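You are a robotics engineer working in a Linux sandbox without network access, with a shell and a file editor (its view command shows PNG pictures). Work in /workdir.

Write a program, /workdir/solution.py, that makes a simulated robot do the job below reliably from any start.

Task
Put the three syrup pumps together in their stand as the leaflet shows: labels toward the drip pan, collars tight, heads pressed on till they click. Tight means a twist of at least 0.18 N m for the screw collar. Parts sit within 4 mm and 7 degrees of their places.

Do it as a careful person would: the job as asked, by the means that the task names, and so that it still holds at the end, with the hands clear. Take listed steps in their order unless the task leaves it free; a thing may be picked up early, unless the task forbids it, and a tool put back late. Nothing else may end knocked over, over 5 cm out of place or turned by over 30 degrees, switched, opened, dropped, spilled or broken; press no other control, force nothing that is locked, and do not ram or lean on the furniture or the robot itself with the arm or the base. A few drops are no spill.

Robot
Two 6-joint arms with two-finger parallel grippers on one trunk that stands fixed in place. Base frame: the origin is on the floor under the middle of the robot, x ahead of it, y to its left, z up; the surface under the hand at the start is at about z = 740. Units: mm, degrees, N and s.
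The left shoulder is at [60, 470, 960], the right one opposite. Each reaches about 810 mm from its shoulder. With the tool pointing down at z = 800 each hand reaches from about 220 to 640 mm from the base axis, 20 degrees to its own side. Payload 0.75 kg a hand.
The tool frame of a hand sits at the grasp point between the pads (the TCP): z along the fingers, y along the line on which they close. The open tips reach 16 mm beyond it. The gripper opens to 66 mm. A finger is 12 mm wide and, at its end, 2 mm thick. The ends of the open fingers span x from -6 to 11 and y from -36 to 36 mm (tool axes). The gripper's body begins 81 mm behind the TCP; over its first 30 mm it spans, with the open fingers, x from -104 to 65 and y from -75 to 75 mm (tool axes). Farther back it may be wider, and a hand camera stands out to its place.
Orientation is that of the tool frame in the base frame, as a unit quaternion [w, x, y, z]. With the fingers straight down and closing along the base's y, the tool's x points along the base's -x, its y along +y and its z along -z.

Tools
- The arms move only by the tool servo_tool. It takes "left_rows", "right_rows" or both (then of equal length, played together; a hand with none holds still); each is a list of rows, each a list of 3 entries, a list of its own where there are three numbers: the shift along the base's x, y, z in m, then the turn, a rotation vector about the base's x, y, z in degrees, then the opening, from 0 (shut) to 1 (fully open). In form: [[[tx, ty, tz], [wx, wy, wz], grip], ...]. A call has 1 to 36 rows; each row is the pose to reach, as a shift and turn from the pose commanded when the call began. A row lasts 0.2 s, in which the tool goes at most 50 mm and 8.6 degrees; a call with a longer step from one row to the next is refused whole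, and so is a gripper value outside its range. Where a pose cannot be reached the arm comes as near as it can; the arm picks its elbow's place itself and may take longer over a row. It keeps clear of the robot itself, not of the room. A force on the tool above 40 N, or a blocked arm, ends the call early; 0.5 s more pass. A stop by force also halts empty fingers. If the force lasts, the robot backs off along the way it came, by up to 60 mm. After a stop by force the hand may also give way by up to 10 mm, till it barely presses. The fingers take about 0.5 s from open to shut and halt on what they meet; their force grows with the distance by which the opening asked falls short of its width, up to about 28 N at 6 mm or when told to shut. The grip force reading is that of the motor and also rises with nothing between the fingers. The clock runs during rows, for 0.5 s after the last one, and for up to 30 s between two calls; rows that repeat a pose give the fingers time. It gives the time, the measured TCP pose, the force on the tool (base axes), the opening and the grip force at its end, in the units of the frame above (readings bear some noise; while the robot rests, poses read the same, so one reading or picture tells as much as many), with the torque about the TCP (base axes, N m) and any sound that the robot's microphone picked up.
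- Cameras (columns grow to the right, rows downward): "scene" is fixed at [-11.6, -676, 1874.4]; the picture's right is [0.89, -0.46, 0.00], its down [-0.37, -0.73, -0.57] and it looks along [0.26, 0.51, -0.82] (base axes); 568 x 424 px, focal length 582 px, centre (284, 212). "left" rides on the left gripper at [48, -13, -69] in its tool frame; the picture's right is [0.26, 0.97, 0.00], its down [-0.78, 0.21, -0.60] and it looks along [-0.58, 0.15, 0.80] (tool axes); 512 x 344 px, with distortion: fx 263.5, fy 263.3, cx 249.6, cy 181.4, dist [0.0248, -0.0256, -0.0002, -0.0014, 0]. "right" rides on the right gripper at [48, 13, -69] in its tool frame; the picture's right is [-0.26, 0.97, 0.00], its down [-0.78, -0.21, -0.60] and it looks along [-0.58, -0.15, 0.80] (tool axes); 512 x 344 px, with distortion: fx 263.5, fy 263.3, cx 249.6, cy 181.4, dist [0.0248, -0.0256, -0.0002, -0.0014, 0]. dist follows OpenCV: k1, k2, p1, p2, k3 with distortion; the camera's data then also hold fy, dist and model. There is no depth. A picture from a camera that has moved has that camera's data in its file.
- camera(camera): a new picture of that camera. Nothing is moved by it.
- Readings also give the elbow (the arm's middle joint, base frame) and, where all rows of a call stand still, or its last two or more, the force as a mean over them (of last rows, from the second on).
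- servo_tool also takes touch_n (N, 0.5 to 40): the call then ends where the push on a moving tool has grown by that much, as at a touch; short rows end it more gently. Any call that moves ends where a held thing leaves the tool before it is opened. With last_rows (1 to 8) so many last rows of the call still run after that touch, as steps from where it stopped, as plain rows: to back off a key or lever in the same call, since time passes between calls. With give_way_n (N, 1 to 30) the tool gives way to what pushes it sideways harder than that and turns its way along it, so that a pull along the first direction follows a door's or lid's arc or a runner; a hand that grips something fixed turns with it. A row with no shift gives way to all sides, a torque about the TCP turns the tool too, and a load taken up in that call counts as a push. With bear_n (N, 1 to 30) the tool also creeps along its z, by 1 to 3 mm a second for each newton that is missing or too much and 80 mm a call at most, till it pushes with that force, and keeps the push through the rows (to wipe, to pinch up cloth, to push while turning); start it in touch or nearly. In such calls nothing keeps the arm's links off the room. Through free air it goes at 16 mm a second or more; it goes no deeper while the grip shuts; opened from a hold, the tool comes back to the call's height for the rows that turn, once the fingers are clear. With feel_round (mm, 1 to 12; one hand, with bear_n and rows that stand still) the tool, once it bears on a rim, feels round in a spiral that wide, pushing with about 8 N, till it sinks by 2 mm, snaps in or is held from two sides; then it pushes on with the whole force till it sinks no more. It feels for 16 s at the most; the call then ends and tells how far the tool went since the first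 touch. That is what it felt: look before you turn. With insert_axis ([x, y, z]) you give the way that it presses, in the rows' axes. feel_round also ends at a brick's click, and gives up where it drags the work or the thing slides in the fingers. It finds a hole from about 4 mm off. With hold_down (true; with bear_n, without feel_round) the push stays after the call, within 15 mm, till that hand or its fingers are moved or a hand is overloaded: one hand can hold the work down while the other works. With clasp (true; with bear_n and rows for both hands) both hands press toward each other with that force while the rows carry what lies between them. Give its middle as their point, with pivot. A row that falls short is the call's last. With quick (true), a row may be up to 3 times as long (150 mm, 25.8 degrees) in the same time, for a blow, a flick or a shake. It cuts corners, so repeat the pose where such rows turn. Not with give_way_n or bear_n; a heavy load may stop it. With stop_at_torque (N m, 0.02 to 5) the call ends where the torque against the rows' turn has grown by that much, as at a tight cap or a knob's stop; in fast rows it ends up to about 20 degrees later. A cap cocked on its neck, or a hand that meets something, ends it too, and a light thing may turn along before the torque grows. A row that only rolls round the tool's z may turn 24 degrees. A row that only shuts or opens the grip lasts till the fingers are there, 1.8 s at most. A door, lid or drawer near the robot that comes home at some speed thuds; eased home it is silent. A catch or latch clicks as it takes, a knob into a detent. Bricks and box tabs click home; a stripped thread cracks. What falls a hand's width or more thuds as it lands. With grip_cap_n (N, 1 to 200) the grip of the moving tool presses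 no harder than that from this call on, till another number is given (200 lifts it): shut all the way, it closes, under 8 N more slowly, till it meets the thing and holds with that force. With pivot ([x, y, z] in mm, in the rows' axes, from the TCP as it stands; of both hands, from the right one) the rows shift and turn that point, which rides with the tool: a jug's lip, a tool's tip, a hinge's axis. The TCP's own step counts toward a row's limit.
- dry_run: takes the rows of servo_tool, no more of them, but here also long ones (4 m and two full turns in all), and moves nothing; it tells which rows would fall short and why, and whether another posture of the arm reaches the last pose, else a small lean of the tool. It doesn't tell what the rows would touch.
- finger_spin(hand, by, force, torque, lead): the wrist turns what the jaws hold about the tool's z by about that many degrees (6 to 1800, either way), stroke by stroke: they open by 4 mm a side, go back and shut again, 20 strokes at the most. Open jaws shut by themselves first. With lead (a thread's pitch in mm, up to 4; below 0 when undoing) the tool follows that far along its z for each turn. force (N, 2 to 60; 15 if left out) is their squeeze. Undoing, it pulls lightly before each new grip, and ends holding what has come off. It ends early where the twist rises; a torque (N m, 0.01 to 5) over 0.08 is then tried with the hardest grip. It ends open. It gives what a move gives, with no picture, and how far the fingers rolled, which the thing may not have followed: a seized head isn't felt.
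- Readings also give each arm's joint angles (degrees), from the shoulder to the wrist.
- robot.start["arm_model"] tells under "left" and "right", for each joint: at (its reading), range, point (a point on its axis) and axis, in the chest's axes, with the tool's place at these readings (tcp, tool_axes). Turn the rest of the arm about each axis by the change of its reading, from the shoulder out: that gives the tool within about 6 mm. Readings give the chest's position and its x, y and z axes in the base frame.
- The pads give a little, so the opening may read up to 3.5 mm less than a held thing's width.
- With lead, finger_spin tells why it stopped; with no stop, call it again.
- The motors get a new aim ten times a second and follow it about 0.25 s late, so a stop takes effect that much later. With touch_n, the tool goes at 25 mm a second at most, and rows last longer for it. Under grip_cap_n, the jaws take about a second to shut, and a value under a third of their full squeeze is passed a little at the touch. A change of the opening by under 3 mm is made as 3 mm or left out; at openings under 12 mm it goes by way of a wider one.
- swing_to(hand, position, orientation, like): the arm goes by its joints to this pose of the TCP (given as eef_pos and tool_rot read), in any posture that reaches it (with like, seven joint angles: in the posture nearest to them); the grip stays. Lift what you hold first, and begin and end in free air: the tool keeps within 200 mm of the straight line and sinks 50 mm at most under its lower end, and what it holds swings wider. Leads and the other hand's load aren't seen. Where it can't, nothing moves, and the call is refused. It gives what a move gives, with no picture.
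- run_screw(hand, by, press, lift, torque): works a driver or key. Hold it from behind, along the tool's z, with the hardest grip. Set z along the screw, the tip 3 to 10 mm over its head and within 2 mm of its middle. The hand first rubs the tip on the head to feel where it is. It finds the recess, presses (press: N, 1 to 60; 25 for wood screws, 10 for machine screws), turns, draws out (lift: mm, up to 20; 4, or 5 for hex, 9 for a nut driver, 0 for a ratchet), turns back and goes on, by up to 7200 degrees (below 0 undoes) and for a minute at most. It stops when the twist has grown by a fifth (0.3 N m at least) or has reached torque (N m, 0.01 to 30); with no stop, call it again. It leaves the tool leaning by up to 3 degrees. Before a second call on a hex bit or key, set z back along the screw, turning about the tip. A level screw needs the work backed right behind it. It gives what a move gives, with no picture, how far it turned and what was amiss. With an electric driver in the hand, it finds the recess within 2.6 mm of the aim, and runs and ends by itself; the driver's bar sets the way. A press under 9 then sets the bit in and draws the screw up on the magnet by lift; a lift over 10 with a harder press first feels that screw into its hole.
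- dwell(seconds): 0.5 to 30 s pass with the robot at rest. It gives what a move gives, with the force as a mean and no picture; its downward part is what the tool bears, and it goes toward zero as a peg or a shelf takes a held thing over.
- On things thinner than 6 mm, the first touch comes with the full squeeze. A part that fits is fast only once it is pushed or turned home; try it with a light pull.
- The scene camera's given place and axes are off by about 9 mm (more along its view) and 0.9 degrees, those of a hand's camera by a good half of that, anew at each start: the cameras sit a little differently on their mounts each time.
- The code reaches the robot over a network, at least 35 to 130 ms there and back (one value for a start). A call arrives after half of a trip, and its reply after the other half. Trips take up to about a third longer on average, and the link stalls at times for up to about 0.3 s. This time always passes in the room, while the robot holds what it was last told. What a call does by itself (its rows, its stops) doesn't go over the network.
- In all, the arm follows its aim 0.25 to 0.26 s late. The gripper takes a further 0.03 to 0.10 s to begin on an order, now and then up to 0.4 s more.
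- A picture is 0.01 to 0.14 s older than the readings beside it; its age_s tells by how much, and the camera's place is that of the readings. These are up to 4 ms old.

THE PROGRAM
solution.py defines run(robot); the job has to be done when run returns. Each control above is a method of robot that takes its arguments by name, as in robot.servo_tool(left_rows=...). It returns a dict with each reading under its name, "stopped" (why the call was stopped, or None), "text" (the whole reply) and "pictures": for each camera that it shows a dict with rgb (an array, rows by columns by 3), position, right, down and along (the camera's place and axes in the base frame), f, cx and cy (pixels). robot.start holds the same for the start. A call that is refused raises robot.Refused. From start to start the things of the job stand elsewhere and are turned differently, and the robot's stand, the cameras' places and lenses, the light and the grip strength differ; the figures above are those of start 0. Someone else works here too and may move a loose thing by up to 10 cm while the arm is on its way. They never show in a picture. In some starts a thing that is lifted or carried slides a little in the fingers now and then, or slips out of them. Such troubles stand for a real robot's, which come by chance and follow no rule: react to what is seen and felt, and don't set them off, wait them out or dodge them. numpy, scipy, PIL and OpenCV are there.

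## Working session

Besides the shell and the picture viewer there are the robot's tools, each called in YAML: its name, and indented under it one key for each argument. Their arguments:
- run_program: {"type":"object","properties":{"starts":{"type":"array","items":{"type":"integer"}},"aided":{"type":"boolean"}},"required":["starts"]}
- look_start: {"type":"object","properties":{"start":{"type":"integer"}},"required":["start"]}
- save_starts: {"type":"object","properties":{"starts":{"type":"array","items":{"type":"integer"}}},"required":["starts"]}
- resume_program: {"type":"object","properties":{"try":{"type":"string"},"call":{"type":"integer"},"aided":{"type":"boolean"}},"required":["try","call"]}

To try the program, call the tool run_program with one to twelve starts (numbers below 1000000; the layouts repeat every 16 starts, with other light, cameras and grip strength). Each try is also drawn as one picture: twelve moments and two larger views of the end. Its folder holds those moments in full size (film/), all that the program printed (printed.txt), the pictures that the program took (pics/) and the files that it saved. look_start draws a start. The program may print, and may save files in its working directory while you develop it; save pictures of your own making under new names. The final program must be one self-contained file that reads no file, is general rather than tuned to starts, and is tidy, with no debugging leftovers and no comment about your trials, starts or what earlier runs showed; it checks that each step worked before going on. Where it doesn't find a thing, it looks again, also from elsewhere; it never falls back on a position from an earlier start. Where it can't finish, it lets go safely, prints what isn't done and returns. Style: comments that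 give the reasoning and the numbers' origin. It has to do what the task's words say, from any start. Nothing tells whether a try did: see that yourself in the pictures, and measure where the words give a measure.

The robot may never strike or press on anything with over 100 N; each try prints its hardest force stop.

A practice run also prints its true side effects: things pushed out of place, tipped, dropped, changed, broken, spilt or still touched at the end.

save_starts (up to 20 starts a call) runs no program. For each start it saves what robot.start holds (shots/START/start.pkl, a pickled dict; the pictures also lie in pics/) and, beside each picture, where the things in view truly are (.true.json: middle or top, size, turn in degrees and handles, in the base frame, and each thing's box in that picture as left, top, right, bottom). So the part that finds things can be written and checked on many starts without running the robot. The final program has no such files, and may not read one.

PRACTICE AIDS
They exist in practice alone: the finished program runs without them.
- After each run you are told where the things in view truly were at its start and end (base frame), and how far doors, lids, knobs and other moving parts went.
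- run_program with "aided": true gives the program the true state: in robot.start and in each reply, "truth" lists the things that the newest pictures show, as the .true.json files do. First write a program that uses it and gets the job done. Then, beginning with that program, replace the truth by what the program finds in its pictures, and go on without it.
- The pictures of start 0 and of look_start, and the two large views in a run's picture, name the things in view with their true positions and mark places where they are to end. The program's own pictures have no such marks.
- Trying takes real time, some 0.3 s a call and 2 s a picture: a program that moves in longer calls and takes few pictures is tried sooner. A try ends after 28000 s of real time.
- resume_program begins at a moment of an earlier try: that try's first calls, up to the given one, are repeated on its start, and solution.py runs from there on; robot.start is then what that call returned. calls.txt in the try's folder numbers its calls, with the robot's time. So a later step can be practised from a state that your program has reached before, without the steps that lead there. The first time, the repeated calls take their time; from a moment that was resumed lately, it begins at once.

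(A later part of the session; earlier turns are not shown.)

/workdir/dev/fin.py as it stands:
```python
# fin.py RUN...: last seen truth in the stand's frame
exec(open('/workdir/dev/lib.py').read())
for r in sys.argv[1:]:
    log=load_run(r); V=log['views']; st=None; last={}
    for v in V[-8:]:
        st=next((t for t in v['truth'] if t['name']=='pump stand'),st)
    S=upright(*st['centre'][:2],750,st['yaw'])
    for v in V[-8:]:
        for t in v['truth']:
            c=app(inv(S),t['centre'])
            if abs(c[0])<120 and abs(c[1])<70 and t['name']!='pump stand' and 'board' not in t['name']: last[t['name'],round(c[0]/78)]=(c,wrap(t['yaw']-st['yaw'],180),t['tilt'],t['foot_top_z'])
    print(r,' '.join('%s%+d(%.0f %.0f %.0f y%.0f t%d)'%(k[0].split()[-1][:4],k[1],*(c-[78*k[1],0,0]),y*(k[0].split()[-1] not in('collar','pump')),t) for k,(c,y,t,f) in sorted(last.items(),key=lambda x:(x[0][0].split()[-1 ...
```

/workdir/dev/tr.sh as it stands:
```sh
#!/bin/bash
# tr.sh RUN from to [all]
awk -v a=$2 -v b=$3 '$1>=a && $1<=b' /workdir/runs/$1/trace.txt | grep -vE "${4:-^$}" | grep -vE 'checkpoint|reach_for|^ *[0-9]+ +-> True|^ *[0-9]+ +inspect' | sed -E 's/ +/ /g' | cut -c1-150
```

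run_program:
  starts: [45,64,53,59,52,55,56,58,60,61,79,82]
  aided: true

```text
start 45: the program ran to its end; ended at 1907 s after 906 calls; force stops 0; side effects: none; picture: runs/034_start45/film.png
truly, at the start (base frame, mm): pump stand middle [475.0, 235.0, 767.0], turned 177.0 degrees; honey bottle middle [470.0, 532.0, 795.0], turned 111.0 degrees; pump middle [570.0, -45.0, 812.0], turned -90.0 degrees; mustard bottle middle [354.0, 366.0, 795.0], turned 1.0 degrees; pump middle [570.0, -95.0, 812.0], turned -90.0 degrees; molasses bottle middle [379.0, 563.0, 795.0], turned -113.0 degrees; pump middle [570.0, -145.0, 812.0], turned -90.0 degrees; drip pan middle [516.0, 357.0, 760.0], turned 5.0 degrees; drip grate middle [618.0, 483.0, 764.0], turned -173.0 degrees; screw collar middle [475.0, -20.0, 759.0], turned -90.0 degrees; pump head middle [364.0, -17.0, 761.0], turned 176.0 degrees; screw collar middle [481.0, -108.0, 759.0], turned 119.0 degrees; pump head middle [586.0, 72.0, 761.0], turned -179.0 degrees; screw collar middle [475.0, -170.0, 759.0], turned -90.0 degrees; pump head middle [528.0, -260.0, 751.0], turned -62.0 degrees; maple work board middle [480.0, 170.0, 745.0], turned -90.0 degrees
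truly, at the end (base frame, mm): pump stand middle [410.0, 154.0, 767.0], turned 178.0 degrees; honey bottle middle [486.0, 120.0, 803.0], turned 178.0 degrees; mustard bottle middle [408.0, 124.0, 803.0], turned 177.0 degrees; pump middle [331.0, 127.0, 826.0], turned -57.0 degrees; molasses bottle middle [330.0, 127.0, 803.0], turned 177.0 degrees; drip pan middle [411.0, 191.0, 768.0], turned -2.0 degrees; drip grate middle [411.0, 190.0, 776.0], turned 178.0 degrees; screw collar middle [330.0, 127.0, 844.0], turned -101.0 degrees; pump head middle [410.0, 144.0, 880.0], turned 176.0 degrees; screw collar middle [408.0, 124.0, 844.0], turned -153.0 degrees; pump head middle [332.0, 147.0, 880.0], turned 176.0 degrees; screw collar middle [486.0, 120.0, 844.0], turned 20.0 degrees; pump head middle [488.0, 140.0, 880.0], turned 177.0 degrees; maple work board middle [480.0, 170.0, 745.0], turned -90.0 degrees
236 trying again: hook: the held thing left the tool
288 trying again: the pump seems out of reach
305 trying again: the fingers did not close on the pump
487 twist 0.05 [0.   0.14 0.26 0.32]
587 twist 0.08 [0.   0.08 0.27 0.29]
726 twist 0.05 [0.   0.12 0.25 0.19 0.2  0.21 0.13 0.1  0.08 0.16 0.12 0.2  0.24 0.27]
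745 trying again: hook: the held thing left the tool
906 done
calls 906 pics 185 cpu 265 t 1907.0

start 64: the program ran to its end; ended at 1712 s after 769 calls; force stops 0; side effects: none; picture: runs/034_start64/film.png
truly, at the start (base frame, mm): pump stand middle [418.0, 74.0, 767.0], turned 177.0 degrees; honey bottle middle [303.0, 328.0, 795.0], turned 117.0 degrees; pump middle [520.0, -146.0, 812.0], turned -90.0 degrees; mustard bottle middle [324.0, 237.0, 795.0], turned -4.0 degrees; pump middle [520.0, -196.0, 812.0], turned -90.0 degrees; molasses bottle middle [346.0, 461.0, 795.0], turned -111.0 degrees; pump middle [520.0, -246.0, 812.0], turned -90.0 degrees; drip pan middle [427.0, 339.0, 760.0], turned -90.0 degrees; drip grate middle [561.0, 383.0, 764.0], turned -132.0 degrees; screw collar middle [449.0, -142.0, 759.0], turned -172.0 degrees; pump head middle [361.0, -35.0, 761.0], turned -84.0 degrees; screw collar middle [509.0, -312.0, 759.0], turned -90.0 degrees; pump head middle [524.0, -58.0, 761.0], turned 49.0 degrees; screw collar middle [393.0, -231.0, 759.0], turned 144.0 degrees; pump head middle [298.0, -360.0, 752.0], turned 2.0 degrees; maple work board middle [429.0, 69.0, 745.0], turned -90.0 degrees
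truly, at the end (base frame, mm): pump stand middle [363.0, 108.0, 767.0], turned 177.0 degrees; honey bottle middle [440.0, 74.0, 803.0], turned 177.0 degrees; pump middle [282.0, 81.0, 826.0], turned -61.0 degrees; mustard bottle middle [361.0, 78.0, 803.0], turned 176.0 degrees; molasses bottle middle [283.0, 81.0, 803.0], turned 177.0 degrees; drip pan middle [364.0, 143.0, 768.0], turned -3.0 degrees; drip grate middle [363.0, 143.0, 776.0], turned 177.0 degrees; screw collar middle [361.0, 78.0, 844.0], turned -131.0 degrees; pump head middle [283.0, 101.0, 881.0], turned 177.0 degrees; screw collar middle [440.0, 74.0, 844.0], turned -165.0 degrees; pump head middle [363.0, 98.0, 880.0], turned 178.0 degrees; screw collar middle [283.0, 81.0, 844.0], turned 99.0 degrees; pump head middle [441.0, 95.0, 881.0], turned 177.0 degrees; napkin middle [636.0, -498.0, 759.0], its own corners [[619.0, -576.0, 741.0], [557.0, -478.0, 741.0], [728.0, -401.0, 741.0], [760.0, -579.0, 741.0]], 32% lying open; pump drainer middle [518.0, -197.0, 792.0], turned -90.0 degrees
82 trying again: hook: the held thing left the tool
346 trying again: hook: the held thing left the tool
462 twist 0.1 [0.   0.1  0.11 0.16 0.21 0.28 0.28]
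552 twist 0.1 [0.   0.11 0.25 0.29]
657 twist 0.06 [0.   0.21 0.31]
769 done
calls 769 pics 169 cpu 202 t 1712.0

start 53: the program ran to its end; ended at 1830 s after 824 calls; force stops 0; side effects: none; picture: runs/034_start53/film.png
truly, at the start (base frame, mm): pump stand middle [512.0, 21.0, 767.0], turned -44.0 degrees; honey bottle middle [357.0, 282.0, 795.0], turned -94.0 degrees; pump middle [570.0, -195.0, 812.0], turned -90.0 degrees; mustard bottle middle [390.0, 205.0, 795.0], turned -90.0 degrees; pump middle [570.0, -245.0, 812.0], turned -90.0 degrees; molasses bottle middle [358.0, 365.0, 795.0], turned 107.0 degrees; pump middle [570.0, -295.0, 812.0], turned -90.0 degrees; drip pan middle [510.0, 265.0, 760.0], turned 86.0 degrees; drip grate middle [605.0, 326.0, 764.0], turned -74.0 degrees; screw collar middle [475.0, -170.0, 759.0], turned -90.0 degrees; pump head middle [391.0, -148.0, 761.0], turned 102.0 degrees; screw collar middle [494.0, -270.0, 759.0], turned 2.0 degrees; pump head middle [403.0, -240.0, 761.0], turned 126.0 degrees; screw collar middle [519.0, -364.0, 759.0], turned 78.0 degrees; pump head middle [328.0, -345.0, 761.0], turned -66.0 degrees; pump drainer middle [570.0, -245.0, 792.0], turned -90.0 degrees
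truly, at the end (base frame, mm): pump stand middle [374.0, 18.0, 767.0], turned 89.0 degrees; honey bottle middle [343.0, -59.0, 803.0], turned 88.0 degrees; mustard bottle middle [345.0, 19.0, 803.0], turned 89.0 degrees; pump middle [345.0, 18.0, 826.0], turned -61.0 degrees; molasses bottle middle [346.0, 97.0, 803.0], turned 89.0 degrees; pump middle [343.0, -58.0, 826.0], turned -60.0 degrees; drip pan middle [410.0, 17.0, 768.0], turned 89.0 degrees; drip grate middle [411.0, 17.0, 776.0], turned -91.0 degrees; screw collar middle [346.0, 97.0, 844.0], turned -126.0 degrees; pump head middle [365.0, 18.0, 880.0], turned 88.0 degrees; screw collar middle [345.0, 19.0, 844.0], turned 9.0 degrees; pump head middle [366.0, 97.0, 880.0], turned 91.0 degrees; screw collar middle [343.0, -59.0, 844.0], turned 111.0 degrees; pump head middle [363.0, -59.0, 880.0], turned 88.0 degrees; pump drainer middle [568.0, -245.0, 792.0], turned -90.0 degrees
236 trying again: hook: the held thing left the tool
441 twist 0.04 [0.   0.18 0.25 0.29]
546 twist 0.05 [0.   0.12 0.19 0.24 0.23 0.22 0.23 0.24 0.26]
634 twist 0.09 [0.   0.08 0.29 0.4 ]
675 trying again: hook: the held thing left the tool
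824 done
calls 824 pics 181 cpu 211 t 1829.9

start 59: the program ran to its end; ended at 2235 s after 978 calls; force stops 0; side effects: none; picture: runs/034_start59/film.png
truly, at the start (base frame, mm): pump stand middle [495.0, 58.0, 767.0], turned -75.0 degrees; honey bottle middle [439.0, 335.0, 795.0], turned -91.0 degrees; pump middle [611.0, -153.0, 812.0], turned -91.0 degrees; mustard bottle middle [424.0, 242.0, 795.0], turned -163.0 degrees; pump middle [610.0, -203.0, 812.0], turned -91.0 degrees; molasses bottle middle [381.0, 430.0, 795.0], turned -46.0 degrees; pump middle [609.0, -253.0, 812.0], turned -91.0 degrees; drip pan middle [529.0, 334.0, 760.0], turned -91.0 degrees; drip grate middle [623.0, 304.0, 764.0], turned -73.0 degrees; screw collar middle [516.0, -126.0, 759.0], turned -91.0 degrees; pump head middle [426.0, -140.0, 761.0], turned 117.0 degrees; screw collar middle [515.0, -201.0, 759.0], turned -91.0 degrees; pump head middle [420.0, -200.0, 761.0], turned -91.0 degrees; screw collar middle [538.0, -300.0, 759.0], turned -123.0 degrees; pump head middle [366.0, -306.0, 761.0], turned -84.0 degrees; pump drainer middle [610.0, -203.0, 792.0], turned -91.0 degrees
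truly, at the end (base frame, mm): pump stand middle [417.0, 38.0, 767.0], turned 88.0 degrees; honey bottle middle [385.0, -38.0, 803.0], turned 88.0 degrees; pump middle [388.0, 40.0, 826.0], turned 154.0 degrees; mustard bottle middle [388.0, 40.0, 803.0], turned 88.0 degrees; molasses bottle middle [391.0, 117.0, 803.0], turned 87.0 degrees; pump middle [384.0, -37.0, 826.0], turned -62.0 degrees; drip pan middle [453.0, 37.0, 768.0], turned -92.0 degrees; drip grate middle [452.0, 36.0, 776.0], turned -92.0 degrees; screw collar middle [391.0, 117.0, 844.0], turned -8.0 degrees; pump head middle [411.0, 116.0, 880.0], turned 89.0 degrees; screw collar middle [388.0, 40.0, 844.0], turned -43.0 degrees; pump head middle [408.0, 39.0, 880.0], turned 88.0 degrees; screw collar middle [385.0, -38.0, 844.0], turned -96.0 degrees; pump head middle [404.0, -38.0, 880.0], turned 88.0 degrees
228 trying again: the molasses has shifted in the fingers
291 trying again: hook: the held thing left the tool
327 trying again: the pan is not where it was
336 the pan has been moved
440 trying again: hook: the held thing left the tool
643 twist 0.08 [0.   0.12 0.19 0.24 0.27]
745 twist 0.08 [0.   0.13 0.23 0.23 0.26 0.26]
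839 twist 0.05 [0.   0.15 0.23 0.32]
978 done
calls 978 pics 223 cpu 257 t 2234.8

start 52: the program ran to its end; ended at 2701 s after 1131 calls; force stops 0; side effects: none; picture: runs/034_start52/film.png
truly, at the start (base frame, mm): pump stand middle [486.0, 82.0, 767.0], turned -73.0 degrees; honey bottle middle [421.0, 330.0, 795.0], turned -124.0 degrees; pump middle [611.0, -146.0, 812.0], turned -90.0 degrees; mustard bottle middle [434.0, 256.0, 795.0], turned -90.0 degrees; pump middle [611.0, -196.0, 812.0], turned -90.0 degrees; molasses bottle middle [382.0, 423.0, 795.0], turned 162.0 degrees; pump middle [611.0, -246.0, 812.0], turned -90.0 degrees; drip pan middle [525.0, 340.0, 760.0], turned -90.0 degrees; drip grate middle [642.0, 295.0, 764.0], turned 80.0 degrees; screw collar middle [494.0, -130.0, 759.0], turned -47.0 degrees; pump head middle [404.0, -112.0, 761.0], turned 50.0 degrees; screw collar middle [524.0, -256.0, 759.0], turned -178.0 degrees; pump head middle [421.0, -194.0, 761.0], turned -90.0 degrees; screw collar middle [494.0, -313.0, 759.0], turned 33.0 degrees; pump head middle [489.0, -373.0, 751.0], turned -78.0 degrees; pump drainer middle [611.0, -196.0, 792.0], turned -90.0 degrees
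truly, at the end (base frame, mm): pump stand middle [428.0, 47.0, 767.0], turned 88.0 degrees; honey bottle middle [395.0, -29.0, 803.0], turned 86.0 degrees; pump middle [398.0, 48.0, 826.0], turned -77.0 degrees; mustard bottle middle [397.0, 48.0, 803.0], turned 87.0 degrees; pump middle [400.0, 127.0, 826.0], turned -41.0 degrees; molasses bottle middle [400.0, 126.0, 803.0], turned 86.0 degrees; pump middle [394.0, -29.0, 826.0], turned -71.0 degrees; drip pan middle [464.0, 46.0, 768.0], turned -92.0 degrees; drip grate middle [465.0, 45.0, 776.0], turned -92.0 degrees; screw collar middle [395.0, -29.0, 844.0], turned -23.0 degrees; pump head middle [404.0, -112.0, 761.0], turned 50.0 degrees; screw collar middle [400.0, 126.0, 844.0], turned -81.0 degrees; pump head middle [421.0, -194.0, 761.0], turned -90.0 degrees; screw collar middle [397.0, 48.0, 844.0], turned 107.0 degrees; pump head middle [489.0, -373.0, 751.0], turned -78.0 degrees; maple work board middle [523.0, 70.0, 745.0], turned -90.0 degrees
175 trying again: hook: the held thing left the tool
312 trying again: the fingers did not close on the pump
420 trying again: hook: the held thing left the tool
585 twist 0.07 [0.   0.   0.25 0.31]
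591 trying again: the collar seems out of reach
713 twist 0.06 [0.   0.05 0.19 0.22 0.2  0.28 0.24]
719 trying again: the collar seems out of reach
727 trying again: the collar is out of reach
753 trying again: the collar seems out of reach
760 trying again: the collar seems out of reach
767 trying again: the collar is out of reach
795 trying again: the collar seems out of reach
804 the collar has been moved
822 trying again: the collar seems out of reach
829 trying again: the collar is out of reach
892 trying again: the collar seems out of reach
899 trying again: the collar seems out of reach
908 the collar has been moved
1130 twist 0.05 [0.   0.14 0.23 0.2  0.28 0.33]
1131 time cap
calls 1131 pics 282 cpu 443 t 2701.0

start 55: the program ran to its end; ended at 1616 s after 754 calls; force stops 0; side effects: none; picture: runs/034_start55/film.png
truly, at the start (base frame, mm): pump stand middle [433.0, -8.0, 767.0], turned 135.0 degrees; honey bottle middle [297.0, 410.0, 795.0], turned -89.0 degrees; pump middle [528.0, -196.0, 812.0], turned -89.0 degrees; mustard bottle middle [338.0, 277.0, 795.0], turned -150.0 degrees; pump middle [529.0, -246.0, 812.0], turned -89.0 degrees; molasses bottle middle [366.0, 365.0, 795.0], turned 101.0 degrees; pump middle [529.0, -296.0, 812.0], turned -89.0 degrees; drip pan middle [433.0, 288.0, 760.0], turned -89.0 degrees; drip grate middle [560.0, 297.0, 764.0], turned -96.0 degrees; screw collar middle [413.0, -185.0, 759.0], turned -155.0 degrees; pump head middle [338.0, -173.0, 761.0], turned -89.0 degrees; screw collar middle [379.0, -272.0, 759.0], turned -90.0 degrees; pump head middle [328.0, -226.0, 761.0], turned 93.0 degrees; screw collar middle [434.0, -350.0, 759.0], turned -134.0 degrees; pump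 head middle [508.0, -381.0, 761.0], turned -58.0 degrees; pump drainer middle [529.0, -246.0, 792.0], turned -89.0 degrees
truly, at the end (base frame, mm): pump stand middle [366.0, -6.0, 767.0], turned 93.0 degrees; honey bottle middle [341.0, -86.0, 803.0], turned 93.0 degrees; pump middle [333.0, 69.0, 826.0], turned -61.0 degrees; mustard bottle middle [336.0, -8.0, 803.0], turned 93.0 degrees; pump middle [336.0, -9.0, 826.0], turned -57.0 degrees; molasses bottle middle [332.0, 69.0, 803.0], turned 93.0 degrees; pump middle [342.0, -87.0, 826.0], turned -65.0 degrees; drip pan middle [402.0, -4.0, 768.0], turned -87.0 degrees; drip grate middle [401.0, -3.0, 776.0], turned -87.0 degrees; screw collar middle [336.0, -8.0, 844.0], turned -137.0 degrees; pump head middle [353.0, 70.0, 881.0], turned 94.0 degrees; screw collar middle [332.0, 69.0, 844.0], turned 25.0 degrees; pump head middle [356.0, -8.0, 880.0], turned 93.0 degrees; screw collar middle [341.0, -86.0, 844.0], turned -121.0 degrees; pump head middle [362.0, -86.0, 881.0], turned 93.0 degrees; pump drainer middle [526.0, -247.0, 792.0], turned -90.0 degrees
333 trying again: the collar is not where it was
450 twist 0.05 [0.   0.13 0.19 0.26 0.32]
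551 twist 0.09 [0.   0.08 0.19 0.21 0.19 0.25 0.24 0.26 0.26]
639 twist 0.08 [0.   0.01 0.27 0.32]
754 done
calls 754 pics 158 cpu 203 t 1616.0

start 56: the program ran to its end; ended at 1445 s after 704 calls; force stops 0; side effects: none; picture: runs/034_start56/film.png
truly, at the start (base frame, mm): pump stand middle [413.0, 15.0, 767.0], turned -20.0 degrees; honey bottle middle [360.0, 319.0, 795.0], turned 92.0 degrees; pump middle [520.0, -195.0, 812.0], turned -90.0 degrees; mustard bottle middle [359.0, 208.0, 795.0], turned -18.0 degrees; pump middle [520.0, -245.0, 812.0], turned -90.0 degrees; molasses bottle middle [283.0, 222.0, 795.0], turned -101.0 degrees; pump middle [520.0, -295.0, 812.0], turned -90.0 degrees; drip pan middle [430.0, 290.0, 760.0], turned -90.0 degrees; drip grate middle [557.0, 341.0, 764.0], turned -27.0 degrees; screw collar middle [422.0, -186.0, 759.0], turned 127.0 degrees; pump head middle [308.0, -145.0, 761.0], turned 175.0 degrees; screw collar middle [425.0, -245.0, 759.0], turned -90.0 degrees; pump head middle [362.0, -183.0, 761.0], turned -2.0 degrees; screw collar middle [440.0, -341.0, 759.0], turned 43.0 degrees; pump head middle [369.0, -391.0, 752.0], turned 155.0 degrees; maple work board middle [430.0, 20.0, 745.0], turned -90.0 degrees
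truly, at the end (base frame, mm): pump stand middle [362.0, 32.0, 767.0], turned 9.0 degrees; honey bottle middle [281.0, 50.0, 803.0], turned 9.0 degrees; mustard bottle middle [357.0, 62.0, 803.0], turned 9.0 degrees; pump middle [358.0, 62.0, 826.0], turned -53.0 degrees; molasses bottle middle [435.0, 74.0, 803.0], turned 9.0 degrees; pump middle [280.0, 50.0, 826.0], turned -25.0 degrees; drip pan middle [368.0, -3.0, 768.0], turned -171.0 degrees; drip grate middle [367.0, -3.0, 776.0], turned 10.0 degrees; screw collar middle [435.0, 74.0, 844.0], turned -117.0 degrees; pump head middle [438.0, 54.0, 881.0], turned 10.0 degrees; screw collar middle [357.0, 62.0, 844.0], turned -132.0 degrees; pump head middle [361.0, 43.0, 881.0], turned 9.0 degrees; screw collar middle [281.0, 50.0, 844.0], turned 22.0 degrees; pump head middle [283.0, 30.0, 881.0], turned 10.0 degrees; pump drainer middle [519.0, -245.0, 792.0], turned -90.0 degrees; napkin middle [636.0, -548.0, 759.0], its own corners [[619.0, -626.0, 741.0], [557.0, -528.0, 741.0], [727.0, -451.0, 741.0], [760.0, -629.0, 741.0]], 32% lying open
382 twist 0.05 [0.   0.13 0.23 0.25 0.27]
481 twist 0.05 [0.   0.15 0.18 0.22 0.27 0.27]
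598 twist 0.05 [0.   0.19 0.26 0.3 ]
704 done
calls 704 pics 139 cpu 181 t 1445.4

start 58: the program ran to its end; ended at 1702 s after 835 calls; force stops 0; side effects: none; picture: runs/034_start58/film.png
truly, at the start (base frame, mm): pump stand middle [513.0, 74.0, 767.0], turned -161.0 degrees; honey bottle middle [390.0, 340.0, 795.0], turned -90.0 degrees; pump middle [570.0, -145.0, 812.0], turned -90.0 degrees; mustard bottle middle [390.0, 255.0, 795.0], turned -90.0 degrees; pump middle [570.0, -195.0, 812.0], turned -90.0 degrees; molasses bottle middle [383.0, 438.0, 795.0], turned -47.0 degrees; pump middle [570.0, -245.0, 812.0], turned -90.0 degrees; drip pan middle [500.0, 433.0, 760.0], turned -79.0 degrees; drip grate middle [612.0, 335.0, 764.0], turned -84.0 degrees; screw collar middle [475.0, -120.0, 759.0], turned -90.0 degrees; pump head middle [352.0, -122.0, 761.0], turned 17.0 degrees; screw collar middle [469.0, -183.0, 759.0], turned -156.0 degrees; pump head middle [380.0, -195.0, 761.0], turned -90.0 degrees; screw collar middle [446.0, -263.0, 759.0], turned 147.0 degrees; pump head middle [498.0, -343.0, 761.0], turned 6.0 degrees; pump drainer middle [570.0, -195.0, 792.0], turned -90.0 degrees
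truly, at the end (base frame, mm): pump stand middle [403.0, 33.0, 767.0], turned 126.0 degrees; honey bottle middle [425.0, -48.0, 803.0], turned 125.0 degrees; pump middle [334.0, 78.0, 826.0], turned -79.0 degrees; mustard bottle middle [379.0, 15.0, 803.0], turned 126.0 degrees; pump middle [380.0, 16.0, 826.0], turned -79.0 degrees; molasses bottle middle [333.0, 78.0, 803.0], turned 126.0 degrees; pump middle [424.0, -48.0, 826.0], turned -72.0 degrees; drip pan middle [432.0, 54.0, 768.0], turned -54.0 degrees; drip grate middle [433.0, 52.0, 776.0], turned -54.0 degrees; screw collar middle [333.0, 78.0, 844.0], turned -81.0 degrees; pump head middle [350.0, 90.0, 880.0], turned 126.0 degrees; screw collar middle [379.0, 15.0, 844.0], turned -146.0 degrees; pump head middle [396.0, 27.0, 880.0], turned 127.0 degrees; screw collar middle [425.0, -48.0, 844.0], turned 143.0 degrees; pump head middle [440.0, -36.0, 880.0], turned 126.0 degrees; pump drainer middle [569.0, -196.0, 792.0], turned -90.0 degrees
83 trying again: the honey is not where it was
99 trying again: stopped in row 7 (left hand): the held thing left the tool; the commanded pose is now the measured one
470 twist 0.03 [0.   0.15 0.24 0.18 0.22 0.23 0.11 0.12 0.18 0.22 0.25 0.28]
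597 twist 0.05 [0.   0.18 0.25 0.3 ]
701 twist 0.06 [0.   0.05 0.2  0.22 0.25 0.3 ]
835 done
calls 835 pics 158 cpu 202 t 1702.2

start 60: the program ran to its end; ended at 1647 s after 782 calls; force stops 0; side effects: none; picture: runs/034_start60/film.png
truly, at the start (base frame, mm): pump stand middle [380.0, 70.0, 767.0], turned -90.0 degrees; honey bottle middle [541.0, 244.0, 795.0], turned -164.0 degrees; pump middle [520.0, -145.0, 812.0], turned -90.0 degrees; mustard bottle middle [315.0, 294.0, 795.0], turned 91.0 degrees; pump middle [520.0, -195.0, 812.0], turned -90.0 degrees; molasses bottle middle [316.0, 441.0, 795.0], turned -30.0 degrees; pump middle [520.0, -245.0, 812.0], turned -90.0 degrees; drip pan middle [430.0, 340.0, 760.0], turned -90.0 degrees; drip grate middle [505.0, 446.0, 764.0], turned 91.0 degrees; screw collar middle [425.0, -120.0, 759.0], turned -90.0 degrees; pump head middle [526.0, -39.0, 761.0], turned -132.0 degrees; screw collar middle [558.0, -314.0, 759.0], turned -9.0 degrees; pump head middle [334.0, -104.0, 761.0], turned 139.0 degrees; screw collar middle [440.0, -289.0, 759.0], turned 162.0 degrees; pump head middle [362.0, -326.0, 761.0], turned -92.0 degrees; pump drainer middle [520.0, -195.0, 792.0], turned -90.0 degrees
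truly, at the end (base frame, mm): pump stand middle [339.0, 57.0, 767.0], turned -141.0 degrees; honey bottle middle [418.0, 83.0, 803.0], turned -141.0 degrees; mustard bottle middle [358.0, 34.0, 803.0], turned -141.0 degrees; molasses bottle middle [297.0, -15.0, 803.0], turned -141.0 degrees; pump middle [297.0, -15.0, 826.0], turned -50.0 degrees; drip pan middle [316.0, 86.0, 768.0], turned -141.0 degrees; drip grate middle [317.0, 85.0, 776.0], turned 39.0 degrees; screw collar middle [418.0, 83.0, 844.0], turned -13.0 degrees; pump head middle [405.0, 98.0, 880.0], turned -142.0 degrees; screw collar middle [297.0, -15.0, 844.0], turned -60.0 degrees; pump head middle [346.0, 49.0, 880.0], turned -140.0 degrees; screw collar middle [358.0, 34.0, 844.0], turned 132.0 degrees; pump head middle [285.0, 1.0, 881.0], turned -142.0 degrees; pump drainer middle [518.0, -198.0, 792.0], turned -90.0 degrees; napkin middle [636.0, -498.0, 759.0], its own corners [[619.0, -576.0, 741.0], [557.0, -478.0, 741.0], [728.0, -401.0, 741.0], [760.0, -579.0, 741.0]], 32% lying open
379 twist 0.1 [0.   0.   0.16 0.23 0.26 0.31]
477 twist 0.08 [0.   0.15 0.25 0.23 0.26 0.3 ]
610 twist 0.08 [0.   0.04 0.23 0.27]
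782 done
calls 782 pics 153 cpu 196 t 1647.3

start 61: the program ran to its end; ended at 2464 s after 1054 calls; force stops 0; side effects: none; picture: runs/034_start61/film.png
truly, at the start (base frame, mm): pump stand middle [475.0, 235.0, 767.0], turned 177.0 degrees; honey bottle middle [470.0, 532.0, 795.0], turned 111.0 degrees; pump middle [570.0, -45.0, 812.0], turned -90.0 degrees; mustard bottle middle [354.0, 366.0, 795.0], turned 1.0 degrees; pump middle [570.0, -95.0, 812.0], turned -90.0 degrees; molasses bottle middle [379.0, 563.0, 795.0], turned -113.0 degrees; pump middle [570.0, -145.0, 812.0], turned -90.0 degrees; drip pan middle [516.0, 357.0, 760.0], turned 5.0 degrees; drip grate middle [618.0, 483.0, 764.0], turned -173.0 degrees; screw collar middle [475.0, -20.0, 759.0], turned -90.0 degrees; pump head middle [364.0, -17.0, 761.0], turned 175.0 degrees; screw collar middle [481.0, -108.0, 759.0], turned 119.0 degrees; pump head middle [586.0, 72.0, 761.0], turned -179.0 degrees; screw collar middle [475.0, -170.0, 759.0], turned -90.0 degrees; pump head middle [527.0, -260.0, 751.0], turned -62.0 degrees; maple work board middle [480.0, 170.0, 745.0], turned -90.0 degrees
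truly, at the end (base frame, mm): pump stand middle [409.0, 153.0, 767.0], turned 177.0 degrees; honey bottle middle [486.0, 118.0, 803.0], turned 177.0 degrees; pump middle [330.0, 126.0, 826.0], turned -58.0 degrees; mustard bottle middle [408.0, 122.0, 803.0], turned 177.0 degrees; molasses bottle middle [329.0, 126.0, 803.0], turned 177.0 degrees; drip pan middle [411.0, 188.0, 768.0], turned -3.0 degrees; drip grate middle [411.0, 187.0, 776.0], turned 178.0 degrees; screw collar middle [329.0, 126.0, 844.0], turned -120.0 degrees; pump head middle [331.0, 145.0, 881.0], turned 177.0 degrees; screw collar middle [486.0, 118.0, 844.0], turned 63.0 degrees; pump head middle [408.0, 142.0, 882.0], turned 177.0 degrees; screw collar middle [408.0, 122.0, 844.0], turned -150.0 degrees; pump head middle [488.0, 138.0, 880.0], turned 176.0 degrees; maple work board middle [480.0, 170.0, 745.0], turned -90.0 degrees
234 trying again: the molasses does not go in
444 the collar has been moved
567 twist 0.06 [0.   0.19 0.25 0.27]
679 twist 0.07 [0.   0.08 0.19 0.21 0.25 0.29]
685 trying again: the collar seems out of reach
698 trying again: the collar is out of reach
708 the collar has been moved
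927 twist 0.06 [0.   0.13 0.16 0.2  0.22 0.26 0.29]
1054 done
calls 1054 pics 249 cpu 352 t 2463.6

start 79: the program ran to its end; ended at 1643 s after 778 calls; force stops 0; side effects: none; picture: runs/034_start79/film.png
truly, at the start (base frame, mm): pump stand middle [384.0, 34.0, 767.0], turned 6.0 degrees; honey bottle middle [309.0, 351.0, 795.0], turned -77.0 degrees; pump middle [507.0, -136.0, 812.0], turned -90.0 degrees; mustard bottle middle [326.0, 225.0, 795.0], turned -28.0 degrees; pump middle [508.0, -186.0, 812.0], turned -90.0 degrees; molasses bottle middle [520.0, 446.0, 795.0], turned 86.0 degrees; pump middle [508.0, -236.0, 812.0], turned -90.0 degrees; drip pan middle [416.0, 349.0, 760.0], turned -90.0 degrees; drip grate middle [519.0, 243.0, 764.0], turned 105.0 degrees; screw collar middle [394.0, -123.0, 759.0], turned -131.0 degrees; pump head middle [317.0, -123.0, 761.0], turned 96.0 degrees; screw collar middle [428.0, -219.0, 759.0], turned -36.0 degrees; pump head middle [318.0, -186.0, 761.0], turned -90.0 degrees; screw collar middle [415.0, -298.0, 759.0], turned 145.0 degrees; pump head middle [622.0, -277.0, 751.0], turned 14.0 degrees; pump drainer middle [508.0, -186.0, 792.0], turned -90.0 degrees
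truly, at the end (base frame, mm): pump stand middle [354.0, 35.0, 767.0], turned 7.0 degrees; honey bottle middle [272.0, 55.0, 803.0], turned 7.0 degrees; pump middle [427.0, 74.0, 826.0], turned -77.0 degrees; mustard bottle middle [349.0, 64.0, 803.0], turned 7.0 degrees; pump middle [348.0, 64.0, 826.0], turned -56.0 degrees; molasses bottle middle [427.0, 74.0, 803.0], turned 7.0 degrees; drip pan middle [357.0, 0.0, 768.0], turned -173.0 degrees; drip grate middle [357.0, -1.0, 776.0], turned 8.0 degrees; screw collar middle [427.0, 74.0, 844.0], turned -41.0 degrees; pump head middle [430.0, 54.0, 881.0], turned 7.0 degrees; screw collar middle [349.0, 64.0, 844.0], turned 28.0 degrees; pump head middle [349.0, 44.0, 881.0], turned 3.0 degrees; screw collar middle [272.0, 55.0, 844.0], turned -172.0 degrees; pump head middle [275.0, 36.0, 881.0], turned 8.0 degrees; pump drainer middle [506.0, -187.0, 792.0], turned -90.0 degrees; napkin middle [636.0, -498.0, 759.0], its own corners [[619.0, -576.0, 741.0], [557.0, -478.0, 741.0], [727.0, -401.0, 741.0], [760.0, -579.0, 741.0]], 32% lying open
442 twist 0.06 [0.   0.15 0.21 0.24 0.29]
549 twist 0.07 [0.   0.05 0.22 0.24 0.25 0.3 ]
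558 trying again: the collar is not where it was
664 twist 0.07 [0.   0.02 0.2  0.22 0.22 0.2  0.31]
778 done
calls 778 pics 157 cpu 214 t 1642.6

start 82: the program ran to its end; ended at 2376 s after 1065 calls; force stops 0; side effects: none; picture: runs/034_start82/film.png
truly, at the start (base frame, mm): pump stand middle [452.0, 103.0, 767.0], turned 16.0 degrees; honey bottle middle [369.0, 394.0, 795.0], turned 28.0 degrees; pump middle [570.0, -95.0, 812.0], turned -90.0 degrees; mustard bottle middle [339.0, 311.0, 795.0], turned -2.0 degrees; pump middle [570.0, -145.0, 812.0], turned -90.0 degrees; molasses bottle middle [344.0, 507.0, 795.0], turned -35.0 degrees; pump middle [570.0, -195.0, 812.0], turned -90.0 degrees; drip pan middle [480.0, 390.0, 760.0], turned -90.0 degrees; drip grate middle [615.0, 448.0, 764.0], turned 60.0 degrees; screw collar middle [496.0, -150.0, 759.0], turned -160.0 degrees; pump head middle [605.0, -28.0, 761.0], turned -86.0 degrees; screw collar middle [433.0, -142.0, 759.0], turned -55.0 degrees; pump head middle [355.0, -133.0, 761.0], turned 92.0 degrees; screw collar middle [426.0, -207.0, 759.0], turned -33.0 degrees; pump head middle [418.0, -286.0, 752.0], turned 118.0 degrees; maple work board middle [480.0, 120.0, 745.0], turned -90.0 degrees
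truly, at the end (base frame, mm): pump stand middle [385.0, 33.0, 767.0], turned 82.0 degrees; honey bottle middle [346.0, -40.0, 803.0], turned 82.0 degrees; mustard bottle middle [356.0, 37.0, 803.0], turned 82.0 degrees; molasses bottle middle [367.0, 115.0, 803.0], turned 82.0 degrees; drip pan middle [421.0, 28.0, 768.0], turned -98.0 degrees; drip grate middle [421.0, 26.0, 776.0], turned -98.0 degrees; screw collar middle [356.0, 37.0, 844.0], turned -151.0 degrees; pump head middle [365.0, -42.0, 880.0], turned 83.0 degrees; screw collar middle [367.0, 115.0, 844.0], turned -2.0 degrees; pump head middle [377.0, 35.0, 880.0], turned 82.0 degrees; screw collar middle [346.0, -40.0, 844.0], turned -46.0 degrees; pump head middle [387.0, 113.0, 880.0], turned 84.0 degrees
188 trying again: the fingers did not close on the stand
616 twist 0.07 [0.   0.05 0.2  0.21 0.2  0.28 0.31]
726 twist 0.07 [0.   0.04 0.16 0.15 0.19 0.18 0.18 0.22 0.23 0.24 0.3 ]
825 twist 0.08 [0.   0.18 0.24 0.25 0.23 0.26 0.3 ]
867 trying again: the fingers did not close on the head
879 trying again: the head seems out of reach
960 trying again: the head seems out of reach
1065 done
calls 1065 pics 239 cpu 314 t 2375.6
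```

```bash
cd /workdir/dev; python fin.py 034_start{45,64,53,59,55,56,58,60,61,79,82} | cut -c1-260; ./tr.sh 034_start61 400 930 'see' | cut -c1-170 | head -90
```

```text
034_start45 bott-1(1 31 53 y0 t0) bott+0(1 30 53 y-1 t0) bott+1(1 30 53 y-1 t0) coll-1(1 31 94 y0 t0) coll+0(1 30 94 y0 t0) coll+1(1 30 94 y0 t0) grat+0(0 -36 26 y0 t0) head-1(-0 11 130 y-1 t1) head+0(-0 10 130 y-2 t1) head+1(-0 10 130 y-2 t1) pan+0(0 -37 18 y
034_start64 bott-1(-1 30 53 y0 t0) bott+0(0 30 53 y-1 t0) bott+1(0 31 53 y0 t0) coll-1(-1 30 94 y0 t0) coll+0(0 30 94 y0 t0) coll+1(0 31 94 y-0 t0) grat+0(2 -35 26 y0 t0) head-1(-1 9 131 y0 t1) head+0(-1 10 130 y1 t2) head+1(2 11 131 y0 t1) pan+0(1 -35 18 y0 t
034_start53 bott-1(0 30 53 y-1 t0) bott+0(0 29 53 y0 t0) bott+1(0 29 53 y0 t0) coll-1(0 30 94 y0 t0) coll+0(0 29 94 y-0 t0) coll+1(0 29 94 y-0 t0) grat+0(-0 -37 26 y0 t0) head-1(1 10 130 y-1 t0) head+0(-0 9 130 y-1 t1) head+1(1 9 130 y2 t0) pan+0(-0 -36 18 y0 
034_start59 bott-1(1 29 53 y0 t0) bott+0(1 29 53 y0 t0) bott+1(0 29 53 y-1 t0) coll-1(1 29 94 y-0 t0) coll+0(1 29 94 y0 t0) coll+1(0 29 94 y0 t0) grat+0(-1 -35 26 y0 t0) head-1(2 10 130 y0 t1) head+0(1 9 130 y0 t1) head+1(-0 9 130 y1 t1) pan+0(0 -36 18 y0 t0) 
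034_start55 bott-1(-1 29 53 y0 t0) bott+0(-0 30 53 y0 t0) bott+1(-1 30 53 y0 t0) coll-1(-1 29 94 y-0 t0) coll+0(-0 30 94 y-0 t0) coll+1(-1 30 94 y-0 t0) grat+0(1 -35 26 y0 t0) head-1(-2 8 131 y0 t2) head+0(-1 10 130 y0 t1) head+1(-1 9 131 y1 t1) pan+0(0 -36 18
034_start56 bott-1(1 30 53 y0 t0) bott+0(-0 30 53 y0 t0) bott+1(1 30 53 y0 t0) coll-1(1 30 94 y0 t0) coll+0(-0 30 94 y0 t0) coll+1(1 30 94 y0 t0) grat+0(-1 -35 26 y1 t0) head-1(-0 10 131 y1 t1) head+0(1 11 131 y0 t1) head+1(1 10 131 y1 t1) pan+0(0 -36 18 y0 t0
034_start58 bott-1(-0 30 53 y-1 t0) bott+0(-0 30 53 y0 t0) bott+1(-0 30 53 y0 t0) coll-1(-0 30 94 y0 t0) coll+0(-0 30 94 y0 t0) coll+1(-0 30 94 y-0 t0) grat+0(-2 -35 26 y0 t0) head-1(0 11 130 y0 t3) head+0(-1 9 130 y1 t1) head+1(-1 9 130 y0 t0) pan+0(-0 -36 18
034_start60 bott-1(0 30 53 y0 t0) bott+0(-0 30 53 y0 t0) bott+1(-0 30 53 y0 t0) coll-1(0 30 94 y-0 t0) coll+0(-0 30 94 y-0 t0) coll+1(-0 30 94 y0 t0) grat+0(-1 -36 26 y0 t0) head-1(1 10 130 y-1 t1) head+0(-0 11 130 y1 t1) head+1(-1 10 131 y-1 t1) pan+0(-0 -37 
034_start61 bott-1(-1 31 53 y0 t0) bott+0(-1 31 53 y0 t0) bott+1(0 31 53 y0 t0) coll-1(-1 31 94 y0 t0) coll+0(-1 31 94 y0 t0) coll+1(0 31 94 y0 t0) grat+0(-0 -34 26 y1 t0) head-1(-2 11 130 y-1 t2) head+0(0 11 132 y0 t3) head+1(-1 12 131 y0 t2) pan+0(-0 -35 18 
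034_start79 bott-1(-1 30 53 y0 t0) bott+0(-1 29 53 y0 t0) bott+1(-1 30 53 y0 t0) coll-1(-1 30 94 y0 t0) coll+0(-1 29 94 y0 t0) coll+1(-1 30 94 y-0 t0) grat+0(-1 -36 26 y1 t0) head-1(-0 11 131 y1 t3) head+0(-4 10 131 y-4 t1) head+1(-0 10 131 y0 t1) pan+0(-1 -35
034_start82 bott-1(0 28 53 y0 t0) bott+0(-0 29 53 y0 t0) bott+1(1 29 53 y0 t0) coll-1(0 28 94 y0 t0) coll+0(-0 29 94 y-0 t0) coll+1(1 29 94 y-0 t0) grat+0(-2 -37 26 y0 t0) head-1(1 9 130 y1 t2) head+0(1 8 130 y0 t1) head+1(1 9 130 y2 t0) pan+0(0 -36 18 y0 t0) 
 406 measure pump11 [1. 0.] True [-0. 0.5 -0.4 -0.1 -0. -2.2] firm
 406 tie pump11 [0.51 0.45 0.13 0. ] 
 406 STEP honey pump t=937
 406 fit pump honey5 [12]
 406 plan pump8 -> [10.05 right 391 0]
 406 take right pump8 391
 418 insert right honey5 <0 0 14 y0 t0>
 427 height pump8 -> 63.13
 428 height pump8 -> 2.97
 429 height pump8 -> 0.08
 429 let_go right honey5 <0 0 14 y0 t0>
 437 measure pump8 [0.96 0. ] True [ 1.2 -0.5 -0.3 -0. -0.4 0.3] firm
 442 measure collar15 [0.57 0.64 0. ] False [0. 0. 0. 0. 0. 0.] 
 444 measure collar15 [0.59 0.61 0. ] False [0. 0. 0. 0. 0. 0.] 
 444 recognise collar15 [<<run_path>.View object at 0x7fc90e138730> <<run_path>.View object at 0x7fc90e13a3f0> <<run_path>.View object at 0x7fc90e26e6
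 444 find collar 0.76<660 -422 754 y176 t100> 0.72<661 -339 764 y58 t100> 0.59<666 -368 751 y110 t79> 0.57<652 -372 755 y39 t20> 0.53<626 -355 758 y2 
 444 -> False
 444 -> False
 444 >> the collar has been moved
 458 discover [collar15] [6] [[ 457.67 -578.61] [ 811.41 -224.88]] [740.00 750.00]
 458 find collar 0.71<723 -439 754 y27 t94> 0.69<641 -469 759 y13 t91> 0.65<640 -469 758 y12 t89> 0.64<724 -385 765 y54 t74> 0.61<694 -459 745 y91 t12
 462 measure collar15 [0.6 0.59 0. ] False [0. 0. 0. 0. 0. 0.] 
 465 measure collar15 [0.49 0.51 0. ] False [0. 0. 0. 0. 0. 0.] 
 465 recognise collar15 [<<run_path>.View object at 0x7fc90e1380f0> <<run_path>.View object at 0x7fc90e13b890> <<run_path>.View object at 0x7fc90e1389
 465 find collar 0.77<739 -510 776 y135 t135> 0.73<642 -414 760 y143 t88> 0.72<658 -421 773 y161 t88> 0.70<722 -460 761 y32 t87> 0.68<724 -458 753 y32
 465 -> False
 465 -> False
 469 measure collar15 [0.65 0.68 0. ] False [0. 0. 0. 0. 0. 0.] 
 471 measure collar15 [0.67 0.64 0. ] False [0. 0. 0. 0. 0. 0.] 
 471 recognise collar15 [<<run_path>.View object at 0x7fc90e1389b0> <<run_path>.View object at 0x7fc90e13bc50> <<run_path>.View object at 0x7fc90e26f4
 471 find collar 0.88<734 -492 769 y28 t145> 0.77<622 -383 762 y18 t116> 0.72<643 -468 748 y14 t95> 0.70<622 -403 762 y175 t82> 0.66<733 -495 769 y54 
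 471 tie pump8 [1.25 0.27 0.38 0. ] 
 471 STEP molasses collar t=1118
 471 fit collar molasses7 [12] 2
 471 plan collar9 -> [3.04 left 386 8]
 471 take left collar9 386
 482 insert left molasses7 <0 0 83 y-120 t0>
 493 height collar9 -> -0.06
 493 let_go left molasses7 <0 0 83 y-120 t0>
 500 measure collar9 [1.03 0. ] True [ 0. 0.3 -1. -0.3 -0.1 -1.5] firm
 500 tie collar9 [0.22 1.03 0.32 0. ] 
 500 tighten collar9 molasses7
 567 >> twist 0.06 [0. 0.19 0.25 0.27]
 573 measure collar9 [0.94 0. ] True [-0.3 0.2 -2.1 0.4 -0.4 1.3] firm
 573 tie collar9 [0.33 1.11 0.53 0. ] 
 573 STEP mustard collar t=1334
 573 fit collar mustard6 [12] 2
 573 plan collar12 -> [7.56 right 940 5]
 573 take right collar12 940
 584 insert right mustard6 <0 0 83 y150 t0>
 591 height collar12 -> 6.42
 591 height collar12 -> 6.42
 599 height collar12 -> 9.73
 599 height collar12 -> 9.73
 604 height collar12 -> 0.36
 604 let_go right mustard6 <0 0 83 y150 t0>
 612 measure collar12 [1.01 0. ] True [ 0.1 -0.1 -1.2 -0. -0.3 1.2] firm
 612 tie collar12 [0.18 1.19 0.31 0. ] 
 612 tighten collar12 mustard6
 679 >> twist 0.07 [0. 0.08 0.19 0.21 0.25 0.29]
 685 measure collar12 [0.94 0. ] True [-0.1 -0.2 -2.4 -0.5 -0.5 0.6] firm
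 685 tie collar12 [0.17 1.43 0.68 0. ] 
 685 STEP honey collar t=1577
 685 fit collar honey5 [12] 2
 685 plan collar15 -> [inf left 0 0]
 685 withdraw
 692 measure stand0 [0.83 0.82 0.88] True [-0.5 0.6 -0.2 0.1 -0.1 0. ] firm
 698 measure collar15 [0.89 0.87 0. ] True [ 8.5 -0.3 5.8 0.2 8.5 0.1] 
 698 plan collar15 -> [inf left 0 0]
 698 unblock collar15 [12] 59
 698 >> trying again: the collar is out of reach
 698 withdraw
 705 measure collar15 [0.62 0.66 0. ] False [0. 0. 0. 0. 0. 0.] 
 708 measure collar15 [0.5 0.52 0. ] False [0. 0. 0. 0. 0. 0.] 
 708 recognise collar15 [<<run_path>.View object at 0x7fc90e26e710> <<run_path>.View object at 0x7fc90e26e670> <<run_path>.View object at 0x7fc90e26dc
 708 find collar 0.65<793 -422 758 y7 t137> 0.64<642 -486 758 y165 t80> 0.62<696 -462 755 y9 t110> 0.62<762 -432 774 y65 t131> 0.55<723 -537 754 y123 
 708 -> False
 708 -> False
 708 >> the collar has been moved
 722 discover [collar15] [6] [[ 559.77 -674.55] [ 913.5 -320.82]] [740.00 750.00]
 722 find collar 0.73<625 -395 762 y10 t87> 0.69<742 -357 759 y76 t79> 0.65<639 -490 757 y169 t81> 0.63<770 -461 738 y119 t10> 0.62<644 -470 758 y-1 t
 726 measure collar15 [0.69 0.67 0. ] False [0. 0. 0. 0. 0. 0.] 
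 728 measure collar15 [0.68 0.7 0. ] False [0. 0. 0. 0. 0. 0.] 
 728 recognise collar15 [<<run_path>.View object at 0x7fc90b637430> <<run_path>.View object at 0x7fc90e26e850> <<run_path>.View object at 0x7fc90e26f4
 728 find collar 0.70<607 -433 760 y81 t81> 0.63<654 -371 755 y136 t21> 0.63<663 -338 761 y56 t99> 0.62<667 -368 755 y111 t77> 0.57<582 -392 751 y0 t8
 728 -> False
 728 -> False
 733 measure collar15 [0.51 0.65 0. ] False [0. 0. 0. 0. 0. 0.] 
 735 measure collar15 [0.51 0.56 0. ] False [0. 0. 0. 0. 0. 0.] 
 735 recognise collar15 [<<run_path>.View object at 0x7fc90e26fe30> <<run_path>.View object at 0x7fc90e26f1b0> <<run_path>.View object at 0x7fc90e26e3
```

```bash
cd /workdir/dev; ./tr.sh 034_start61 0 110 'see' | cut -c1-210 | head -50; echo ...; ./tr.sh 034_start61 735 1054 'see' | grep -v "measure\|recognise\|-> False" | cut -c1-170 | head -60
```

```text
 51 discover [6] [20] [[200 -500] [740 680]] [740.00 750.00]
 51 find rack 1.09<572 -98 750 y90 t0> 1.08<572 -98 750 y89 t0> 1.01<572 -90 750 y90 t0> 0.62<524 353 752 y4 t9> 0.50<658 90 746 y86 t4>
 51 find pan 0.77<518 353 750 y4 t0> 0.75<514 353 750 y4 t0> 0.61<470 350 750 y4 t0> 0.49<437 347 750 y4 t0> 0.45<539 357 739 y5 t2>
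 56 measure pan3 [0.9 0.91 0. ] True [-0.1 1.2 0.1 -1. -0.2 -0.1] firm
 56 find grate 0.86<621 480 747 y6 t0> 0.81<621 480 748 y7 t1> 0.66<596 479 745 y7 t1> 0.66<644 484 739 y7 t11> 0.57<583 478 744 y7 t7>
 60 measure grate4 [0.88 0.89 0.89 0. ] True [ 0.2 -0.1 2.4 -0.9 0.1 -0.2] firm
 60 find honey 0.91<474 530 749 y21 t0> 0.48<443 525 771 y114 t98>
 60 find mustard 0.95<356 364 748 y89 t0>
 60 find molasses 0.84<383 567 745 y65 t0> 0.83<383 564 745 y65 t1> 0.61<215 536 792 y118 t103> 0.48<373 548 762 y168 t101> 0.48<370 528 761 y177 t86>
 64 measure molasses7 [0.95 0. ] True [-0.9 -4.7 4.6 -0.6 0.8 1.2] firm
 64 discover [6] [20] [[200 -500] [740 680]] [740.00 750.00]
 64 find collar 1.08<478 -24 742 y87 t1> 1.06<475 -168 745 y33 t0> 1.01<483 -110 744 y94 t0> 0.93<629 -411 772 y-179 t85> 0.85<312 -139 745 y118 t79>
 64 find head 0.93<546 -252 738 y-62 t1> 0.93<589 49 746 y-179 t1> 0.91<363 -40 747 y175 t0> 0.73<576 155 755 y-91 t69> 0.69<547 -252 759 y168 t172>
 64 find collar 1.06<475 -168 746 y27 t0> 1.00<632 -411 769 y-179 t85> 0.99<483 -110 745 y91 t0> 0.94<635 -392 767 y2 t95> 0.85<312 -139 745 y115 t79>
 64 find head 0.92<589 49 746 y-179 t1> 0.91<364 -40 747 y175 t1> 0.75<579 156 752 y-91 t67> 0.69<362 -42 767 y-38 t161> 0.66<588 48 767 y-65 t175>
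 64 find collar 1.02<631 -411 768 y-179 t85> 1.00<483 -111 744 y91 t0> 0.93<634 -392 766 y2 t96> 0.80<313 -139 745 y120 t78> 0.79<619 -392 780 y1 t92>
 64 find head 0.91<364 -40 746 y175 t0> 0.69<362 -42 766 y-31 t165> 0.64<582 155 750 y-75 t73> 0.55<353 -42 755 y-166 t81> 0.54<439 324 757 y-66 t64>
 64 best_slide -> [[-75. -90. 0.] []]
 64 slide stand0 [-75. -90. 0.]
 64 take left stand0 49
 75 let_go left
 82 measure stand0 [0.96 0. ] True [ 0.6 -0. 0.2 0. 0.1 0.1] firm
 82 -> [-75. -90. 0.]
 82 best_slide -> [[0. 0. 0.] []]
 82 hemmed_in -> []
 82 STEP honey bottle t=300
 82 fit honey stand0 [<-78 30 8 y0 t0>]
 82 find_label honey5
 89 plan honey5 -> [0.71 left 289 0]
 89 take left honey5 289
 101 insert left stand0 <-78 30 8 y0 t0>
 110 height honey5 -> 15.70
...
 735 find collar 0.66<772 -385 758 y114 t144> 0.61<729 -401 766 y131 t90> 0.59<768 -394 751 y106 t74> 0.59<767 -391 754 y112 t74> 0.56<755 -329 764 y5
 742 find collar 0.85<723 -467 758 y-160 t101> 0.73<726 -453 755 y25 t90> 0.71<727 -452 753 y23 t90> 0.65<644 -467 757 y-11 t104> 0.59<635 -486 756 y1
 756 discover [collar15] [6] [[ 499.77 -734.55] [ 973.5 -260.82]] [740.00 750.00 760.00 773.00]
 756 find collar 0.68<693 -352 759 y90 t67> 0.65<783 -430 756 y118 t70> 0.59<729 -451 751 y23 t31> 0.58<641 -484 749 y164 t79> 0.55<725 -453 756 y16 t
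 762 find collar 0.57<764 -450 765 y126 t164> 0.55<657 -341 762 y77 t105> 0.53<750 -403 740 y47 t11> 0.52<784 -419 741 y145 t8> 0.51<771 -401 747 y160
 769 find collar 0.69<730 -514 742 y34 t24> 0.68<701 -451 764 y-15 t42> 0.63<747 -489 753 y31 t150> 0.55<738 -462 746 y158 t37> 0.54<708 -457 740 y103
 819 discover [collar15] [20] [[200 -500] [740 680]] [740.00 750.00 760.00 773.00]
 819 find collar 1.03<480 -111 744 y90 t6> 0.80<305 -285 757 y114 t96> 0.77<312 -137 748 y112 t92> 0.73<688 -462 748 y102 t21> 0.72<311 -305 760 y103 
 819 plan collar15 -> [9.70 left 101 1]
 819 take left collar15 101
 831 insert left honey5 <0 0 83 y29 t0>
 838 height collar15 -> 7.03
 838 height collar15 -> 7.03
 846 height collar15 -> 6.98
 846 height collar15 -> 6.98
 854 height collar15 -> 1.08
 854 let_go left honey5 <0 0 83 y29 t0>
 861 tie collar15 [0.31 0.44 0.75 0. ] 
 861 tighten collar15 honey5
 927 >> twist 0.06 [0. 0.13 0.16 0.2 0.22 0.26 0.29]
 933 tie collar15 [0.35 0.33 1.02 0. ] 
 933 STEP molasses head t=2233
 933 fit head pump14 [<0 0 98 y0 t0>]
 933 plan head16 -> [1.01 left 121 0]
 933 take left head16 121
 944 insert left pump14 <0 0 98 y0 t0>
 951 height head16 -> 5.43
 951 press left pump14 <0 0 98 y0 t0>
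 951 height head16 -> 5.43
 952 !! ['heard: snap'] None
 952 let_go left pump14 <0 0 98 y0 t0>
 959 tie head16 [0.12 0.72 0.14 0.29] 
 959 STEP mustard head t=2274
 959 fit head pump11 [<0 0 98 y1 t0>]
 959 plan head13 -> [7.29 left 123 0]
 959 take left head13 123
 969 insert left pump11 <0 0 98 y1 t0>
 977 height head13 -> 6.28
 977 press left pump11 <0 0 98 y1 t0>
 977 height head13 -> 6.28
 979 !! ['heard: snap'] None
 979 let_go left pump11 <0 0 98 y1 t0>
 986 tie head13 [0.49 0.14 0.67 3.7 ] 
 986 STEP honey head t=2320
 986 fit head pump8 [<0 0 98 y0 t0>]
 986 plan head10 -> [7.50 right 144 <371 -28 749 y-149 t0>]
 986 take right head10 144
 997 put_down right <371 -28 749 y-149 t0>
1001 let_go right
1008 plan head10 -> [1.03 left 97 0]
1008 take left head10 97
1019 insert left pump8 <0 0 98 y0 t0>
1030 height head10 -> 10.97
1030 height head10 -> 10.97
1037 height head10 -> 5.64
1037 press left pump8 <0 0 98 y0 t0>
1037 height head10 -> 5.64
1039 !! ['heard: snap'] None
1039 let_go left pump8 <0 0 98 y0 t0>
1046 tie head10 [1.49 1.52 0.53 1.76] 
```

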